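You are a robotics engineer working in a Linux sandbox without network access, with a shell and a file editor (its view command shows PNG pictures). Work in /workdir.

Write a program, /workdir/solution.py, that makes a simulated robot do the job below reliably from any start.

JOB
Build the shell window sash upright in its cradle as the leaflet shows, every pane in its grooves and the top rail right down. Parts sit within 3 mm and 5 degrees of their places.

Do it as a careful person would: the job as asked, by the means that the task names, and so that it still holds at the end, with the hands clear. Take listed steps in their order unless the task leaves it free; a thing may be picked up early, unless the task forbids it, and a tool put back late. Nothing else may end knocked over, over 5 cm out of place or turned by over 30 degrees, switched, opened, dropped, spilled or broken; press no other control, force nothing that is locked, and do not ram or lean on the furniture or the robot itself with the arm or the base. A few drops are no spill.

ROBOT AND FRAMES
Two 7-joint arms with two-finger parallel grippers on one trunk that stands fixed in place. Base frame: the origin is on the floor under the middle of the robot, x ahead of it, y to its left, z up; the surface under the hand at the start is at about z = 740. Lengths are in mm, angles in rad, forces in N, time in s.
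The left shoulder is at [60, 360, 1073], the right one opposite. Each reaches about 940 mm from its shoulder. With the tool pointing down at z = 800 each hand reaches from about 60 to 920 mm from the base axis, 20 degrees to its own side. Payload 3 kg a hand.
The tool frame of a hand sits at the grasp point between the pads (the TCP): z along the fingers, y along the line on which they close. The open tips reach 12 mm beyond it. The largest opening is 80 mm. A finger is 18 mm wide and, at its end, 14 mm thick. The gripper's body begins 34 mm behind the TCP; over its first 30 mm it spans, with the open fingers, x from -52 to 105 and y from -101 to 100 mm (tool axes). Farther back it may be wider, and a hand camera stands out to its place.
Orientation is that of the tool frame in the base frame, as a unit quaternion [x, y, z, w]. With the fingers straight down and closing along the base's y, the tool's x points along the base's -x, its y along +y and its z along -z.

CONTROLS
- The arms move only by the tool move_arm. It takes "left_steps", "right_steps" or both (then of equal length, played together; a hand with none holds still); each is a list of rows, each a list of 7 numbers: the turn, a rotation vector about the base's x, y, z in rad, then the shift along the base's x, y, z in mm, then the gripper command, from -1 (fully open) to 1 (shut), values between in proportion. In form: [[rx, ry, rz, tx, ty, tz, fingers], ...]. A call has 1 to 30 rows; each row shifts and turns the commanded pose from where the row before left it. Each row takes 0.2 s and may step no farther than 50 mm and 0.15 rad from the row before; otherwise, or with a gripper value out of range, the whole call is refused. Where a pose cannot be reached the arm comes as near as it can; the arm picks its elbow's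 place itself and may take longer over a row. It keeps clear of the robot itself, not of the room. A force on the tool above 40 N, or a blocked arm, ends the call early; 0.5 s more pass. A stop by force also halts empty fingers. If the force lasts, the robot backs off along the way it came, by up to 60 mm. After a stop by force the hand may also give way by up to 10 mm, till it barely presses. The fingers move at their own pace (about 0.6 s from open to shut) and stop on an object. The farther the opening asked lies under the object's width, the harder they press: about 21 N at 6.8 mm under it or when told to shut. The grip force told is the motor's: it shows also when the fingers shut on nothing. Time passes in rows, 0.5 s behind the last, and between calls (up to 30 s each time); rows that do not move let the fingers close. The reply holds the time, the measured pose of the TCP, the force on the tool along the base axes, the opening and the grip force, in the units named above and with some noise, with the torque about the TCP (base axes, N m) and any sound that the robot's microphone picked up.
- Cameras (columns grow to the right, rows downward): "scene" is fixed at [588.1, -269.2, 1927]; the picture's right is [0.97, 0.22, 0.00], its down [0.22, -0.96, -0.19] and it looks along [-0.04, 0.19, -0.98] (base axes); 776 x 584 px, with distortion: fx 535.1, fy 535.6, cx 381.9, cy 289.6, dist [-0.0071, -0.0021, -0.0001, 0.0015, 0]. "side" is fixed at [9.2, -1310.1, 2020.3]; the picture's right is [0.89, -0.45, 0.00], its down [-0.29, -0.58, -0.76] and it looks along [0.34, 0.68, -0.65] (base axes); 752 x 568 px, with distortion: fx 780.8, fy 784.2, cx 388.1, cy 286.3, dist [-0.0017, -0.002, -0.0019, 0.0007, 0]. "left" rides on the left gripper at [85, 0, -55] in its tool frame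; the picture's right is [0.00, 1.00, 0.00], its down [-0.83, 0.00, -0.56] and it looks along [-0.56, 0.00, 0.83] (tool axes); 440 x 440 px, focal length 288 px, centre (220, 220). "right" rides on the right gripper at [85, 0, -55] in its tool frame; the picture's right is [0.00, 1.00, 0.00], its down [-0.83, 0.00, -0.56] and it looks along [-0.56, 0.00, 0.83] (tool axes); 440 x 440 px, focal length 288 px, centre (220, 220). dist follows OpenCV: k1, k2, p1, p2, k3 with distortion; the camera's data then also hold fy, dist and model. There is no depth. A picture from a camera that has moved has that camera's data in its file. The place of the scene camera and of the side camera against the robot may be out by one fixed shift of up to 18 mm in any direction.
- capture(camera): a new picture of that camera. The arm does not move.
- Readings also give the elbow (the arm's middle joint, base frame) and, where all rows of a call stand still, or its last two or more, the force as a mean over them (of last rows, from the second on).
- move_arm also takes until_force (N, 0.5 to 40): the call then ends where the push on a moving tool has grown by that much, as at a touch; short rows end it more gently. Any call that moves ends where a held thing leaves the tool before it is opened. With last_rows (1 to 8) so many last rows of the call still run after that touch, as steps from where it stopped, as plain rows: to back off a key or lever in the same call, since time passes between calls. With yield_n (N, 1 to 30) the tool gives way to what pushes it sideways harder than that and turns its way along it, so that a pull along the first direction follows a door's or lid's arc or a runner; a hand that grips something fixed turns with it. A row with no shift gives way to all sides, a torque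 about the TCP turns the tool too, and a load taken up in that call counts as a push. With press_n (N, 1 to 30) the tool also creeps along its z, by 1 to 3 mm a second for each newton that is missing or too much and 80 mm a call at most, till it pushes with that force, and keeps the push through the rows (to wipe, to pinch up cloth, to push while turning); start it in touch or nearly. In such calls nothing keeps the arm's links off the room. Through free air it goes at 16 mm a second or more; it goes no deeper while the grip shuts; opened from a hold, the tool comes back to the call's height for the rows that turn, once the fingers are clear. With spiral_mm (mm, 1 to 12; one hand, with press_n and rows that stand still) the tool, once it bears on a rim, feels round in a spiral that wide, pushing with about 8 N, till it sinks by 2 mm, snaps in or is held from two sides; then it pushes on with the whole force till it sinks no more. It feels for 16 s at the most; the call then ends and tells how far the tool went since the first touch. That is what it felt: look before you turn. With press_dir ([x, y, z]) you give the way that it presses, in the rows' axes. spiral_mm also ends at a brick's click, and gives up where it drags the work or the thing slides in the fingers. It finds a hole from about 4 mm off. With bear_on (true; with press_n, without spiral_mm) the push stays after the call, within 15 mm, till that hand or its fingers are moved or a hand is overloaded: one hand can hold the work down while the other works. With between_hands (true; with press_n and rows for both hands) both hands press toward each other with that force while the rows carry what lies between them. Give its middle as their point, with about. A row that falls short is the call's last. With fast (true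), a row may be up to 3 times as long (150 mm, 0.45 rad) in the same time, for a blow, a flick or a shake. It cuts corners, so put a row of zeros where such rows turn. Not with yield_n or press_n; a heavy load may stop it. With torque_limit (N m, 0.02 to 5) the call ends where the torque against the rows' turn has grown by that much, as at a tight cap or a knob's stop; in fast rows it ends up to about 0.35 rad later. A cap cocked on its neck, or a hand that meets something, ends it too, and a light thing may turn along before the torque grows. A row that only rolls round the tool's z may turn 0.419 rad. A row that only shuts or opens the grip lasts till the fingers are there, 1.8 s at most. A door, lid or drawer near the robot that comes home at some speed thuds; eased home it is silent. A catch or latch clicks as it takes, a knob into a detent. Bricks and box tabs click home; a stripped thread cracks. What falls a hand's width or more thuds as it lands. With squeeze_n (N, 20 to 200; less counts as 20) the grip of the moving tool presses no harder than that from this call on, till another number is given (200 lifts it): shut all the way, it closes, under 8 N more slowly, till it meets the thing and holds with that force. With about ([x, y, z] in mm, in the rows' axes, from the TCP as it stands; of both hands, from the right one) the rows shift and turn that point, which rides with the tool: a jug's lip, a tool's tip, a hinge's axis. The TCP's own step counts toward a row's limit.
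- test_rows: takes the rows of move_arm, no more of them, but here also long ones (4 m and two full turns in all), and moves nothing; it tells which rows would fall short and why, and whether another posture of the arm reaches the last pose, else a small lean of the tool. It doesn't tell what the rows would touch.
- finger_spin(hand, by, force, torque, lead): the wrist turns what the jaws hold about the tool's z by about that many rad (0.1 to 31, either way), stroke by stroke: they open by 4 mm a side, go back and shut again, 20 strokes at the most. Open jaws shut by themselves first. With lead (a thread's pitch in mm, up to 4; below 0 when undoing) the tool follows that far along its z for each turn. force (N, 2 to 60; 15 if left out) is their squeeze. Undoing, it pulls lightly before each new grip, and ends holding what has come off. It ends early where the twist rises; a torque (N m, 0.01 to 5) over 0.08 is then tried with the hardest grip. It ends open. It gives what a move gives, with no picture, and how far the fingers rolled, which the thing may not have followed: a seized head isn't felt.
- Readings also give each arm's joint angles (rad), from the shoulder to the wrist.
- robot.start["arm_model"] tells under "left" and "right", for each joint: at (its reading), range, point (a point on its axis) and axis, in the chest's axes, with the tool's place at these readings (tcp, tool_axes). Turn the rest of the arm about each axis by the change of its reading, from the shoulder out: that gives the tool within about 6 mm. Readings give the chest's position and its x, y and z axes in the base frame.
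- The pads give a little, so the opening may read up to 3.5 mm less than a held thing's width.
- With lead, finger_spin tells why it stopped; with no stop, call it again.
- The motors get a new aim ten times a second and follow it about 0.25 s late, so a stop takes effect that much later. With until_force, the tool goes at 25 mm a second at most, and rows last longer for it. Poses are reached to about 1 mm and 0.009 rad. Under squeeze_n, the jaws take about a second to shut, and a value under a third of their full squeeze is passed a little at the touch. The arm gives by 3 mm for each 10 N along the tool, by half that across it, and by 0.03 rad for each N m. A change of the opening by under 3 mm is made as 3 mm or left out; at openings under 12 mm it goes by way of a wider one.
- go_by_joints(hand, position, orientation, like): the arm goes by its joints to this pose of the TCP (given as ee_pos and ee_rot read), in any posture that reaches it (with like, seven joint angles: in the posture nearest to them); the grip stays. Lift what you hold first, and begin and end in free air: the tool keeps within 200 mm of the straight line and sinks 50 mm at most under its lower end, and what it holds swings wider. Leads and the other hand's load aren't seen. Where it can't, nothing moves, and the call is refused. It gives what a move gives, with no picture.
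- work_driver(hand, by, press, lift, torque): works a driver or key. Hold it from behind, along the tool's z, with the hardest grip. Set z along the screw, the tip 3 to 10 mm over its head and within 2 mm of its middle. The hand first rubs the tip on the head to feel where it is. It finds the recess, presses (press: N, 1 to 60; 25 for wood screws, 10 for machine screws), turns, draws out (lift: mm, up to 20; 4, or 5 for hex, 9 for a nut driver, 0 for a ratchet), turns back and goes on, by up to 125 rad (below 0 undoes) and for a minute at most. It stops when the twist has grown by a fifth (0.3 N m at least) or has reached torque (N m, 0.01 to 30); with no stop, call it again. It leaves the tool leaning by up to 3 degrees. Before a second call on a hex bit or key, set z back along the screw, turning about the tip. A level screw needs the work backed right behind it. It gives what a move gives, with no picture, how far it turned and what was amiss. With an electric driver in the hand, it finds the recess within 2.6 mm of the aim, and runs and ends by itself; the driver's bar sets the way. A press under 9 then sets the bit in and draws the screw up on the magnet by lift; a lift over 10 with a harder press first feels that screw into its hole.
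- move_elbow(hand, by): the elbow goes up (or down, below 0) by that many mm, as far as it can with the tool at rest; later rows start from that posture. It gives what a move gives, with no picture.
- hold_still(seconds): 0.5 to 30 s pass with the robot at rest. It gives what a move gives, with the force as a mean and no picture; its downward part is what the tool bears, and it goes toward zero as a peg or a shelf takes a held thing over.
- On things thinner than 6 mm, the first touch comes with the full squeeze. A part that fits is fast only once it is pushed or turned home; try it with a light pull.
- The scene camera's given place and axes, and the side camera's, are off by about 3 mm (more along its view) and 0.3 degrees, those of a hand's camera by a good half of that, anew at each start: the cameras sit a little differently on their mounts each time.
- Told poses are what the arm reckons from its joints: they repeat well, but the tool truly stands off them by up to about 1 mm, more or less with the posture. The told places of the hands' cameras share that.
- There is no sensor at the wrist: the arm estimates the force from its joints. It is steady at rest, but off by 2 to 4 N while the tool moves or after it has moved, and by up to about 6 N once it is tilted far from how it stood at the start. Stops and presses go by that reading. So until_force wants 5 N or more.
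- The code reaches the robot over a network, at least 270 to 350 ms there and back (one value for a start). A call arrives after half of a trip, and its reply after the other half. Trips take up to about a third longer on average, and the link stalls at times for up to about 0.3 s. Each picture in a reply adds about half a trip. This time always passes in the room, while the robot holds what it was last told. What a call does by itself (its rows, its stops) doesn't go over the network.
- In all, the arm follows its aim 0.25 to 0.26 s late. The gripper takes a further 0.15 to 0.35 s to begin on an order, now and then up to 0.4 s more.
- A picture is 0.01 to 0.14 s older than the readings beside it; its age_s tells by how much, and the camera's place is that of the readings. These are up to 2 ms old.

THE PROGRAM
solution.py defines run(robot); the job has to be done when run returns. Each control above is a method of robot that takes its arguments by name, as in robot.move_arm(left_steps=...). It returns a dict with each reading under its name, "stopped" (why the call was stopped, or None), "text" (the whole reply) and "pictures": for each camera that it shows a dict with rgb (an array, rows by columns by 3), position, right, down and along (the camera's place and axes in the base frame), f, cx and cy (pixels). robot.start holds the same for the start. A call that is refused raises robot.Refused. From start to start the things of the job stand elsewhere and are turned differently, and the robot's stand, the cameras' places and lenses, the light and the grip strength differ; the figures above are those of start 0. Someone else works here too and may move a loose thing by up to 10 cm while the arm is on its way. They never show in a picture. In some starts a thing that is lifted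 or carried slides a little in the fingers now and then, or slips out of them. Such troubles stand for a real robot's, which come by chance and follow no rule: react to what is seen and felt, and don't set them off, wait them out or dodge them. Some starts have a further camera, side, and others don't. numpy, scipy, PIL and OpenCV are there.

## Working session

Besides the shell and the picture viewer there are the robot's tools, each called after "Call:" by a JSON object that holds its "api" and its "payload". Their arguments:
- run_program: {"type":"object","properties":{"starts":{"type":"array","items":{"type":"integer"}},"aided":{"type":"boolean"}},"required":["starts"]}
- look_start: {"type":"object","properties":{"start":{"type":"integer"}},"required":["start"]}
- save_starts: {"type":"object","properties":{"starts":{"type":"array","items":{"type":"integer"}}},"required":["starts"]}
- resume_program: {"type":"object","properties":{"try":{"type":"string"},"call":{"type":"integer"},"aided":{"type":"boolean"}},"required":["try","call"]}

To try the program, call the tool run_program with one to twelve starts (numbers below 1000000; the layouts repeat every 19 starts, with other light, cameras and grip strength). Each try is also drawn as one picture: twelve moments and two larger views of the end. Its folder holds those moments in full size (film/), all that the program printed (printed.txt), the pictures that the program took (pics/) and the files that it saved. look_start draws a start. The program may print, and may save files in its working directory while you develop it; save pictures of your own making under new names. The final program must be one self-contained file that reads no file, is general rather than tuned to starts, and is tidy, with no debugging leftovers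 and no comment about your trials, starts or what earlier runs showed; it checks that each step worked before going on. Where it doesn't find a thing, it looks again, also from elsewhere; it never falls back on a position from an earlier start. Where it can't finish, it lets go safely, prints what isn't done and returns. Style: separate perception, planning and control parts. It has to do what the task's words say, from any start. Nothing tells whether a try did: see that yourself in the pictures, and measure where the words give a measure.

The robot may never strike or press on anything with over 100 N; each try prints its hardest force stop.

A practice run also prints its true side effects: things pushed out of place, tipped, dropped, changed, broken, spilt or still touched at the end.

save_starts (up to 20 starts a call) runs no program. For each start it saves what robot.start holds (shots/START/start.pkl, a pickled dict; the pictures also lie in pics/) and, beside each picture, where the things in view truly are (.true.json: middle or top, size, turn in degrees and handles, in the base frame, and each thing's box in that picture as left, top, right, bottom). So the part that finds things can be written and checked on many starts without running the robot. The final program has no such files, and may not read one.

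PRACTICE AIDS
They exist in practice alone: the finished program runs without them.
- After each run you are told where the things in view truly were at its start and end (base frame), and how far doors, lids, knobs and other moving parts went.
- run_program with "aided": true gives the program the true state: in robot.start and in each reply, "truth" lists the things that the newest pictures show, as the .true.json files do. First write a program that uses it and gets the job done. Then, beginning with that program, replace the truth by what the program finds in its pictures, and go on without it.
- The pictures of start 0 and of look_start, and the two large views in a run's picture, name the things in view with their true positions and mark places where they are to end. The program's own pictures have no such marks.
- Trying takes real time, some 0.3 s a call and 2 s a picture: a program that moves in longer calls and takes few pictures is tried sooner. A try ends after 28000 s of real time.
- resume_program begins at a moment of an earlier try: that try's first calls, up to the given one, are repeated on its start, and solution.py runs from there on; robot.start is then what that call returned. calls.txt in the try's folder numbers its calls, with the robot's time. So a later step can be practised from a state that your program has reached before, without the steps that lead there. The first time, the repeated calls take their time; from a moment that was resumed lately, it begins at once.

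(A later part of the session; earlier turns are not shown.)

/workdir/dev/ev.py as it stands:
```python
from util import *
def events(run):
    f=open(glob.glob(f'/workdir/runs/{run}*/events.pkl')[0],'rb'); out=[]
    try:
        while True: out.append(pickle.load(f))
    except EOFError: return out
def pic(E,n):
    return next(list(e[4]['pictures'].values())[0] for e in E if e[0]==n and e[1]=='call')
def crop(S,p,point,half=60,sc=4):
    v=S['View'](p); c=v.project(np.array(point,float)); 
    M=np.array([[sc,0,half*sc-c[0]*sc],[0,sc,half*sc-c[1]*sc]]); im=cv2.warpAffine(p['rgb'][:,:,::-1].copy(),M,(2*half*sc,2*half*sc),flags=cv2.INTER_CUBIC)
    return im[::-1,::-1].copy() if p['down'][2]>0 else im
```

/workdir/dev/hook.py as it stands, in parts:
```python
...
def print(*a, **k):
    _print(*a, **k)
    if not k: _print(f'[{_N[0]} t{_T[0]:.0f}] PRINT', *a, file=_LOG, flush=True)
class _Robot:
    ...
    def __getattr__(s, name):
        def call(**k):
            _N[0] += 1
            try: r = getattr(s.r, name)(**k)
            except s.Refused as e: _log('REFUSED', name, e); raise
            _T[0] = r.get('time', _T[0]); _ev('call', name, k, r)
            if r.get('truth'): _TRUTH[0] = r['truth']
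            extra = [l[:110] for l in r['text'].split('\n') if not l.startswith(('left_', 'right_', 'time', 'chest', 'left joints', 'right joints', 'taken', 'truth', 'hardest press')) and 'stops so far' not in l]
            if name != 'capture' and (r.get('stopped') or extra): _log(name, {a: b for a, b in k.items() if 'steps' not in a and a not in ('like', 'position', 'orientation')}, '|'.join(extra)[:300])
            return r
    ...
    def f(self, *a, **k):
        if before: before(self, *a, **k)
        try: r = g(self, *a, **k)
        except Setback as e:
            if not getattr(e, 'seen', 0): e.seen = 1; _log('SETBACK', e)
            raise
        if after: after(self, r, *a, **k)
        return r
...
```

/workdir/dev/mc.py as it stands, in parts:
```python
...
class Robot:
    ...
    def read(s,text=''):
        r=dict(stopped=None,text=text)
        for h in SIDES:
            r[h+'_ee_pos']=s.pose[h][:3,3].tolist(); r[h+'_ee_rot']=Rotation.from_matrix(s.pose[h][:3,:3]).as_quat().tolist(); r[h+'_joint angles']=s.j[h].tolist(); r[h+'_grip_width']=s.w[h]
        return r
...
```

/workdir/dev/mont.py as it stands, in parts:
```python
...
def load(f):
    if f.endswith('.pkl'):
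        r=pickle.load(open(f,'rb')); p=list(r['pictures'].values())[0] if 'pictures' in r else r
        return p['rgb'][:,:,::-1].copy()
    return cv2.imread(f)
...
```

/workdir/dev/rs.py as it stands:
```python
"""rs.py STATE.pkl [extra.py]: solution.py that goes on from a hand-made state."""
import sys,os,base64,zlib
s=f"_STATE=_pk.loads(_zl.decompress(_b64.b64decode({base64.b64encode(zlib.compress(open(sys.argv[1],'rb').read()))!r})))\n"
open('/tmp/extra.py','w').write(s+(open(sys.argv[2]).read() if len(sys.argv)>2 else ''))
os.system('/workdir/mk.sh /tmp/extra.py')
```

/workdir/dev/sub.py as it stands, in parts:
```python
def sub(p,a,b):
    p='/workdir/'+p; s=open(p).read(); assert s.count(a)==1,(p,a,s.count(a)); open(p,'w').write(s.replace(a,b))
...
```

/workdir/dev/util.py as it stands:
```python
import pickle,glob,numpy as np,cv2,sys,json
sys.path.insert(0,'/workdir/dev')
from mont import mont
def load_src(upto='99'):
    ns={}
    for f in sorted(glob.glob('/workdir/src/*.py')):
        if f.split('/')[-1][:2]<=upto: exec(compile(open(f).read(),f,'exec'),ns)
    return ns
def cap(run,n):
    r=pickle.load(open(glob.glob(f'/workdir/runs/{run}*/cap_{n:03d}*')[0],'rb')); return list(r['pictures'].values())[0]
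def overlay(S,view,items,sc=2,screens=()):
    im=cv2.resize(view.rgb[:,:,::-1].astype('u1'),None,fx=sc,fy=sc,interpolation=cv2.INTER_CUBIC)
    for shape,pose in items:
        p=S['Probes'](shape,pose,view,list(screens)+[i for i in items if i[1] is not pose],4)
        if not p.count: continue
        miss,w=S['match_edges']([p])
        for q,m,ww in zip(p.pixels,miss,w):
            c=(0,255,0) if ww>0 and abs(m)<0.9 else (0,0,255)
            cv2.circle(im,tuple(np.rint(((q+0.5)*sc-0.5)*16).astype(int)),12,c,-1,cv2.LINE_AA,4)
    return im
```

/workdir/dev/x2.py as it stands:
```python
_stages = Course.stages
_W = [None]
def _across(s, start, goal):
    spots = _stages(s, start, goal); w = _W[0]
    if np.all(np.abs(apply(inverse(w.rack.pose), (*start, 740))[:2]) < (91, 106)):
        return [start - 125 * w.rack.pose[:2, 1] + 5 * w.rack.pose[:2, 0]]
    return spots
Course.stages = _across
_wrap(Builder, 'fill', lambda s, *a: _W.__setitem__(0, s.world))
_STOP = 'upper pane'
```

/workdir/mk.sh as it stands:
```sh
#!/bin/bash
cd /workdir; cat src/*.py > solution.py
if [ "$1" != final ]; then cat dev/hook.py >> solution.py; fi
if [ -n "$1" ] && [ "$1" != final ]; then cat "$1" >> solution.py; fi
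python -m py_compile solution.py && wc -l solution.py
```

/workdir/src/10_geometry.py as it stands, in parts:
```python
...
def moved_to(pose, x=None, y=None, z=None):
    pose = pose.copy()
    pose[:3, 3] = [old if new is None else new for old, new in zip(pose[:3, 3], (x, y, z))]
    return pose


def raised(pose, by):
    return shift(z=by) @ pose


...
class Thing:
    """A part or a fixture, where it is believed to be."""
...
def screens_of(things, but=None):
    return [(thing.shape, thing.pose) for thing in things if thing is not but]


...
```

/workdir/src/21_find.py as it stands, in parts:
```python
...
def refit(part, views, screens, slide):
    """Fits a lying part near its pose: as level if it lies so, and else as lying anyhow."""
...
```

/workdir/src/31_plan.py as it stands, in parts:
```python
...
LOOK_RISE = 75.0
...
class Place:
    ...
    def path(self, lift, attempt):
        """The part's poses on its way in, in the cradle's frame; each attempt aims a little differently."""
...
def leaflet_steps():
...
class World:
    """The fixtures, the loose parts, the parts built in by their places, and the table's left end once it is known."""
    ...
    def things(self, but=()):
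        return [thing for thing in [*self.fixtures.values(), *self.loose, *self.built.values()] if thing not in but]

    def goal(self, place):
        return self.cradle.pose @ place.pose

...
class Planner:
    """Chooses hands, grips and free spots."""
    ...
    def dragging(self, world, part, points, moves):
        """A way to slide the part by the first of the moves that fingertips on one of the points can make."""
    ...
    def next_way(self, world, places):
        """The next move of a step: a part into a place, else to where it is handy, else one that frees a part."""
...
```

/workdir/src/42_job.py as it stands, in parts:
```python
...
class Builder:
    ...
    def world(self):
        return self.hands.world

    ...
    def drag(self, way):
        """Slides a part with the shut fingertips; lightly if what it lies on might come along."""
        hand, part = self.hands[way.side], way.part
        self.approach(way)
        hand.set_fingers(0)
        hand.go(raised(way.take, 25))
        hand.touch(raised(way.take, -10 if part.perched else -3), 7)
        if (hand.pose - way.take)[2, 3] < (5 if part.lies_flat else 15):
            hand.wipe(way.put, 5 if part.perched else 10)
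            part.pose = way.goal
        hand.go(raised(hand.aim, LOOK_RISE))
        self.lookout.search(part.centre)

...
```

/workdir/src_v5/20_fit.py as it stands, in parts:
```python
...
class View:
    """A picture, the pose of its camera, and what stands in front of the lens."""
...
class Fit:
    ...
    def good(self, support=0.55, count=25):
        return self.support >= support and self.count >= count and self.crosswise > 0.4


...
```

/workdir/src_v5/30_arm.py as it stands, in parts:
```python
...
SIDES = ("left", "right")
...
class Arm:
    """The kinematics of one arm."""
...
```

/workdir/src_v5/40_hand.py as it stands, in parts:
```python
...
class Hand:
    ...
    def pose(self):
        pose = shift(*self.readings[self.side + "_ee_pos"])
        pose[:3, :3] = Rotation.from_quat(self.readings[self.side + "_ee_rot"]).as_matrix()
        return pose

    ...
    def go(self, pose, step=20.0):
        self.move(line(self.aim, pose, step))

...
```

```bash
cd /workdir/dev && tail -3 /tmp/bash_jobs.1000/3468698097da/stdout; cat > t4.py <<'EOF'
from ev import *
S=load_src(); globals().update(S); np.set_printoptions(precision=1,suppress=True)
st=pickle.load(open('s75.pkl','rb')); pl=Planner({h:Arm(st['start'],h) for h in SIDES}); steps=leaflet_steps()
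E=events('030_start75')
w=World({k:Thing(k,p) for k,p in st['fixtures'].items()},[Thing(*x) for x in st['loose']],end=st['end'])
for s in steps:
    for p in s:
        if p.name in st['built']: w.built[p]=Thing(p.kind,w.goal(p))
pane=w.loose[1]; pane.pose=moved_to(pane.pose,451,412,764)
# replay the stock-taking on the pictures of that run
mount=st['hands']['left'][0]
for e in E:
    if e[1]=='call' and e[2]=='capture' and 'left' in e[4]['pictures'] and e[0]>404:
        v=View(e[4]['pictures']['left'],mount,80.); f=refit(pane,[v],screens_of(w.things(),pane),2.5); pane.pose=f.pose if f.good(0.6,30) else pane.pose
        way=pl.next_way(w,steps[5][-1:])
        stub=pl.dragging(w,pane,[(0,pane.centre+(0,0,8))],[(*(-125*w.rack.pose[:2,1]),0)])
        print(e[0],pane.centre,pane.perched,round(f.support,2),'real',way and way.goal[:3,3],'stub',stub and stub.goal[:3,3])
EOF
python t4.py; grep -c . ../runs/030_start75/log.txt; grep 'stock\|pane' ../runs/030_start75/log.txt | tail -5
```

```text
16 [609. 234.]  Pl0(56,115) fl0(5,114) fl0(67,76) in| Pl0(60,99) fl0(5,115) fl0(67,77) in| Pl0(53,-3) Pl0(30,124) Pl0(30,124) fl0(60,146) in
17 [624. 300.]  Pl25(70,-14) Pl0(87,93) Pl0(87,93) fl0(124,99) in| Pl0(60,2) Pl0(86,94) fl0(123,96) in| Pl0(76,-5) Pl0(87,93) fl0(124,96) in
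18 [513. 354.]  Pl0(62,3) fl0(55,77) fl0(56,57) in| Pl0(60,10) Pl0(75,78) fl0(63,27) in| Pl0(79,-3) Pl0(69,107) fl0(63,27) in
411 [452.5 411.6 764.5] True 1.0 real [473.9 479.1 740. ] stub [330.2 437.4 740. ]
425 [451.7 412.4 764.8] True 1.0 real [473.9 479.1 740. ] stub [329.4 438.2 740. ]
427 [451.7 412.4 764.8] True 0.0 real [473.9 479.1 740. ] stub [329.4 438.2 740. ]
440 [451.9 412.5 765.2] True 1.0 real [473.9 479.1 740. ] stub [329.6 438.3 740. ]
442 [451.9 412.5 765.2] True 0.0 real [473.9 479.1 740. ] stub [329.6 438.3 740. ]
18
[427 t1135] stock rack[505. 357. 740.] rail[409.  34. 754.] missing []
[442 t1166] stock rack[503. 358. 740.] rail[410.  35. 754.] missing []
[442 t1166] SETBACK no part can be brought to the place of the upper pane 4
[442 t1166] PRINT Giving up: no part can be brought to the place of the upper pane 4
[444 t1175] PRINT Not done: upper pane 4, top rail
```

```bash
cd /workdir/dev && cat >> t4.py <<'EOF'
pane.pose=moved_to(pane.flat,439.4,413.6)
for e in E:
    if e[1]=='call' and e[2]=='capture' and 'left' in e[4]['pictures'] and e[0]>404:
        v=View(e[4]['pictures']['left'],mount,80.); f=refit(pane,[v],screens_of(w.things(),pane),2.5); print(e[0],f.pose[:3,3],f.support,f.count)
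EOF
python t4.py | tail -5
```

```text
411 [438.6 413.6 740. ] 0.48 25
425 [441.  413.1 740. ] 0.9411764705882353 17
427 [439.4 413.6 740. ] 0.0 0
440 [439.4 413.6 740. ] 0.0 0
442 [439.4 413.6 740. ] 0.0 0
```

```bash
cd /workdir/dev && cat > e.py <<'EOF'
from sub import *
sub('src/42_job.py', '''        """Slides a part with the shut fingertips; lightly if what it lies on might come along."""
''', '''        """Slides a part with the shut fingertips, lightly if what it lies on might come along.  Unless it lay flat
        on the table, there is no telling how it lies afterwards."""
''')
sub('src/42_job.py', '''            part.pose = way.goal
        hand.go(raised(hand.aim, LOOK_RISE))
''', '''            if part.lies_flat:
                part.pose = way.goal
            else:
                self.world.loose.remove(part)
        hand.go(raised(hand.aim, LOOK_RISE))
''')
EOF
python e.py; python rs.py s75.pkl x2.py
```

```text
2414 solution.py
```

Call:
{"api": "resume_program", "payload": {"try": "025_start75", "call": 401, "aided": true}}

```text
start 75: the program ran to its end; ended at 1250 s after 61 calls; force stops 1, the hardest at 40 N; side effects: none; picture: runs/031_start75/film.png
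truly, at the start (base frame, mm): sash rail middle [491.0, 29.0, 754.0], turned -94.0 degrees; sash rail middle [666.0, -35.0, 754.0], turned -84.0 degrees; sash stile middle [404.0, -454.0, 753.0], turned 31.0 degrees; sash mullion middle [625.0, -351.0, 748.0], turned -92.0 degrees; sash mullion middle [695.0, -329.0, 748.0], turned -76.0 degrees; sash mullion middle [814.0, -379.0, 748.0], turned -80.0 degrees; sash stile middle [527.0, -309.0, 753.0], turned -95.0 degrees; shell pane middle [427.0, 419.0, 779.0], turned -102.0 degrees; shell pane middle [409.0, 333.0, 779.0], turned -102.0 degrees; shell pane middle [482.0, 407.0, 779.0], turned -102.0 degrees; shell pane middle [463.0, 321.0, 779.0], turned -102.0 degrees; shell pane middle [537.0, 395.0, 779.0], turned -102.0 degrees; shell pane middle [518.0, 309.0, 779.0], turned -102.0 degrees; shell pane middle [591.0, 384.0, 779.0], turned -102.0 degrees; shell pane middle [573.0, 298.0, 779.0], turned -102.0 degrees; short bar middle [687.0, 183.0, 747.0], turned 16.0 degrees
truly, at the end (base frame, mm): sash rail middle [583.0, -1.0, 769.0], turned -90.0 degrees; sash rail middle [409.0, 34.0, 754.0], turned -90.0 degrees; sash stile middle [583.0, -158.0, 849.0], turned -88.0 degrees; sash mullion middle [583.0, 76.0, 849.0], turned -95.0 degrees; sash mullion middle [583.0, 0.0, 849.0], turned 14.0 degrees; sash mullion middle [583.0, -77.0, 849.0], turned 12.0 degrees; sash stile middle [583.0, 157.0, 849.0], turned 94.0 degrees; shell pane middle [584.0, -38.0, 885.0], turned -90.0 degrees; shell pane middle [583.0, 114.0, 812.0], turned -89.0 degrees; shell pane middle [582.0, -38.0, 812.0], turned -90.0 degrees; shell pane middle [583.0, 38.0, 812.0], turned -90.0 degrees; shell pane middle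 [583.0, 114.0, 885.0], turned 91.0 degrees; shell pane middle [583.0, -115.0, 812.0], turned 90.0 degrees; shell pane middle [399.0, 606.0, 741.0], turned -90.0 degrees; shell pane middle [584.0, 37.0, 885.0], turned 90.0 degrees; short bar middle [583.0, -39.0, 849.0], turned 90.0 degrees
```

```bash
cd /workdir && d=$(ls -d runs/*_start75 | tail -1); echo $d; grep -v 'until_force\| sash v1' $d/log.txt | cut -c1-200
```

```text
runs/031_start75
[401 t0] == drag pane to [439.4 413.6 740. ] left from [562.7 392.7 762.4] tilt 0 cost 0.0 lift 0.0 open 30 cpu 6 wall 7
[403 t1089]  fit find_again pane v1 1.00/0.99/0.88/173 [-1.3 -0.6  2.7] [-0.  -0.  -0.1]  truth-fit [-1.4 -0.  -0. ]
[404 t1091]  fingers 0.0 25.5
[406 t1095]  feel 7 [ 0.9 -0.4  2.5] [ 0.1  0.1 -0.1] F [0.8, -0.1, 3.9]
[407 t1096]  feel 7 [ 0.9 -0.4  2.5] [ 0.1  0.1 -0.1] F [0.7, 0.0, 3.9]
[413 t1109]  fit inspect pane v1 1.00/0.99/0.87/127 [0.3 0.4 1.4] [ 0.  -0.  -0.1]  truth-fit [-1.4 -0.5  0.4]
[413 t1109] stock rack[505. 357. 740.] rail[410.  34. 754.] missing []
[413 t1109] == drag pane to [323.1 434.5 740. ] left from [446.4 413.5 764.6] tilt 25 cost 0.0 lift 0.0 open 30 cpu 12 wall 84
[416 t1126]  fit find_again pane v1 0.99/0.99/0.88/185 [-1.1 -0.2  0.6] [-0.  0.  0.]  truth-fit [-0.3 -0.3 -0.2]
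[417 t1128]  fingers 0.0 22.7
[419 t1133]  feel 7 [ 0.3 -0.7  2.9] [ 0.  -0.1  0.2] F [1.3, -0.1, -0.8]
[420 t1134]  feel 7 [ 0.1 -0.4  3. ] [ 0.  -0.   0.2] F [0.6, 0.8, -0.6]
[427 t1155]  fit inspect pane v1 1.00/0.97/0.90/100 [-1.3  0.3  0.2] [ 0.  -0.  -0.3]  truth-fit [-0.4 -0.2  0.8]
[427 t1155] stock rack[505. 357. 740.] rail[410.  34. 754.] missing []
[427 t1155] == drag pane to [353.9 509.1 740. ] left from [377.4 426.2 740.2] tilt 15 cost 0.0 lift 0.0 open 30 cpu 21 wall 191
[430 t1172]  fit find_again pane v1 1.00/0.98/0.91/122 [-0.7 -0.2  0.6] [-0.   0.  -0.1]  truth-fit [0.3 0.  0.3]
[431 t1174]  fingers 0.0 23.4
[433 t1178]  feel 7 [-0.1 -0.1  3.1] [-0.1 -0.1 -0.1] F [0.6, 0.7, 1.3]
[434 t1180]  feel 7 [-0.1 -0.1  3.3] [0.1 0.  0.2] F [1.7, 0.8, 0.3]
[439 t1193] stock rack[506. 356. 740.] rail[410.  34. 754.] missing []
[439 t1193] == drag pane to [400.  606.4 740. ] left from [357.6 506.5 740.1] tilt 15 cost 0.0 lift 0.0 open 30 cpu 27 wall 273
[442 t1206]  fit find_again pane v1 0.99/0.99/0.90/187 [-0.8 -0.5  1. ] [-0.  0. -0.]  truth-fit [-0.9  1.  -0.2]
[443 t1208]  fingers 0.0 24.8
[445 t1212]  feel 7 [0.  0.2 2.8] [ 0.1 -0.  -0. ] F [1.1, 1.0, 1.5]
[446 t1214]  feel 7 [0.  0.2 2.9] [ 0.1  0.1 -0. ] F [1.1, 0.3, 0.1]
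[447 t1215] move_arm {'press_n': 10, 'press_dir': [0, 0, -1]} stopped in row 4 (left hand): the force on the tool passed its limit at 40 N (the readings are from after the 
[452 t1228]  fit inspect pane v1 1.00/0.99/0.91/128 [-0.5  0.5  0.3] [ 0.  -0.   0.1]  truth-fit [-1.1 -0.4  0.6]
[452 t1228] stock rack[507. 355. 740.] rail[410.  34. 754.] missing []
[452 t1228] == drag pane to [400.  606.4 740. ] left from [364.1 522.4 740.4] tilt 0 cost 0.0 lift 0.0 open 30 cpu 32 wall 346
[454 t1234]  fit find_again pane v1 1.00/0.99/0.91/173 [ 0.3 -0.   0.7] [ 0. -0.  0.]  truth-fit [-1.4 -0.3 -0.2]
[455 t1236]  fingers 0.0 25.6
[457 t1241]  feel 7 [-0.1 -0.1  2.3] [0.1 0.  0.2] F [2.0, 0.6, -1.1]
[458 t1242]  feel 7 [ 0.2 -0.5  2.3] [-0.1 -0.2 -0.2] F [1.6, 0.2, -0.3]
[462 t1249] stock rack[506. 356. 740.] rail[410.  34. 754.] missing []
[462 t1249] == upper pane 4 left from [399.9 606.  740.1] tilt 90 cost 1.9 lift 0.0 open 26 cpu 33 wall 383
[462 t1249] end wall 383
```

```bash
cd /workdir/dev && cat > t5.py <<'EOF'
from ev import *
import os
for f in sorted(glob.glob('/workdir/runs/*/log.txt')):
    t=open(f).read()
    if 'limit at 40' in t or 'passed its limit' in t:
        run=f.split('/')[-2]
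        if not os.path.exists(f.replace('log.txt','events.pkl')) or run<'020': continue
        for e in events(run):
            if e[1]=='call' and 'passed its limit' in e[4]['text']:
                L=[l for l in e[4]['text'].split('\n') if 'hardest' in l or 'stops so far' in l]
                print(run,e[0],{a:b for a,b in e[3].items() if 'steps' not in a},[len(b) for a,b in e[3].items() if 'steps' in a],e[4]['stopped'][:60],L)
EOF
python t5.py | cut -c1-330; python - <<'EOF'
from ev import *
for e in events('031_start75'):
    if e[1]=='call' and e[0]==447: print(e[3]); print(e[4]['text'][:1200])
EOF
```

```text
024_start69 406 {'until_force': 7} [6] stopped in row 6 (left hand): the force on the tool passed i ['stops so far: 1, the hardest at 40 N']
024_start73 62 {'until_force': 9} [7] stopped in row 7 (right hand): the force on the tool passed  ['stops so far: 1, the hardest at 40 N']
028_start75 446 {'until_force': 7} [2] stopped in row 2 (left hand): the force on the tool passed i ['stops so far: 1, the hardest at 40 N']
028_start75 458 {'press_n': 5, 'press_dir': [0, 0, -1]} [2] stopped in row 2 (left hand): the force on the tool passed i ['stops so far: 2, the hardest at 40 N']
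028_start75 474 {'press_n': 10, 'press_dir': [0, 0, -1]} [14] stopped in row 6 (left hand): the force on the tool passed i ['stops so far: 3, the hardest at 40 N']
031_start75 447 {'press_n': 10, 'press_dir': [0, 0, -1]} [14] stopped in row 4 (left hand): the force on the tool passed i ['stops so far: 1, the hardest at 40 N']
{'left_steps': [[-0.0001, -0.0001, 0.0148, 3.3, 7.1, 0.0, 1.0], [-0.0001, -0.0001, 0.0147, 3.2, 7.1, 0.0, 1.0], [-0.0001, -0.0001, 0.0148, 3.3, 7.1, 0.0, 1.0], [-0.0001, -0.0001, 0.0148, 3.3, 7.1, 0.0, 1.0], [-0.0001, -0.0001, 0.0148, 3.2, 7.1, 0.0, 1.0], [-0.0, -0.0001, 0.0147, 3.3, 7.1, 0.0, 1.0], [-0.0001, -0.0001, 0.0148, 3.3, 7.1, 0.0, 1.0], [-0.0001, -0.0002, 0.0148, 3.2, 7.1, 0.0, 1.0], [-0.0001, -0.0001, 0.0148, 3.3, 7.1, 0.0, 1.0], [-0.0001, -0.0001, 0.0147, 3.3, 7.1, 0.0, 1.0], [-0.0001, -0.0001, 0.0148, 3.3, 7.1, 0.0, 1.0], [-0.0, -0.0001, 0.0148, 3.2, 7.1, 0.0, 1.0], [-0.0001, -0.0001, 0.0148, 3.3, 7.1, 0.0, 1.0], [-0.0001, -0.0002, 0.0147, 3.3, 7.1, 0.0, 1.0]], 'press_n': 10, 'press_dir': [0, 0, -1]}
time: 1215.3
left_ee_pos: [360.1, 510.6, 755.6]
left_ee_rot: [0.909, 0.395, -0.119, 0.052]
left_ft_force: [-0.4, 0.5, -0.4]
left_wrist_torque: [0.08, -0.26, 0.06]
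left_grip_width: 0.9
left_grip_force: 0.0
left_joint angles: [0.25, 0.396, -0.59, 2.669, 0.763, 0.503, -3.388]
left_elbow: [251.1, 358.9, 1338.0]
right_ee_pos: [300.0, -560.6, 1079.7]
right_ee_rot: [-0.003, 1.0, 0.0, 0.001]
right_ft_force: [1.2, -1.6, -1.4]
right_wrist_torque: [0.23, -0.07, -0.17]
right_grip_width: 79.5
right_grip_force: 0.0
right_joint angles: [-0.707, -0.775, 0.009, 2.737, 0.009, 1.178, -0.707]
right_elbow: [-63.1, -254.1, 1355.8]
left joints allow a turn about the tool's z of: [1.571, -5.76]
chest position: [0.1, -0.2, 1072.8]
chest axes: [[1.0, 0.0, -0.0001], [0.0, 1.0, 0.0001], [0.0001, -0.0001, 1.0]]
stops so far: 1, the hardest at 40 N
stopped in row 4 (left hand): the force on the tool passed its limit at 40 N (the readings are from after the stop); the commanded pose is now the measured one
```

```bash
cd /workdir && ./mk.sh && awk 'length>120' src/*.py | wc -l
```

```text
2403 solution.py
0
```

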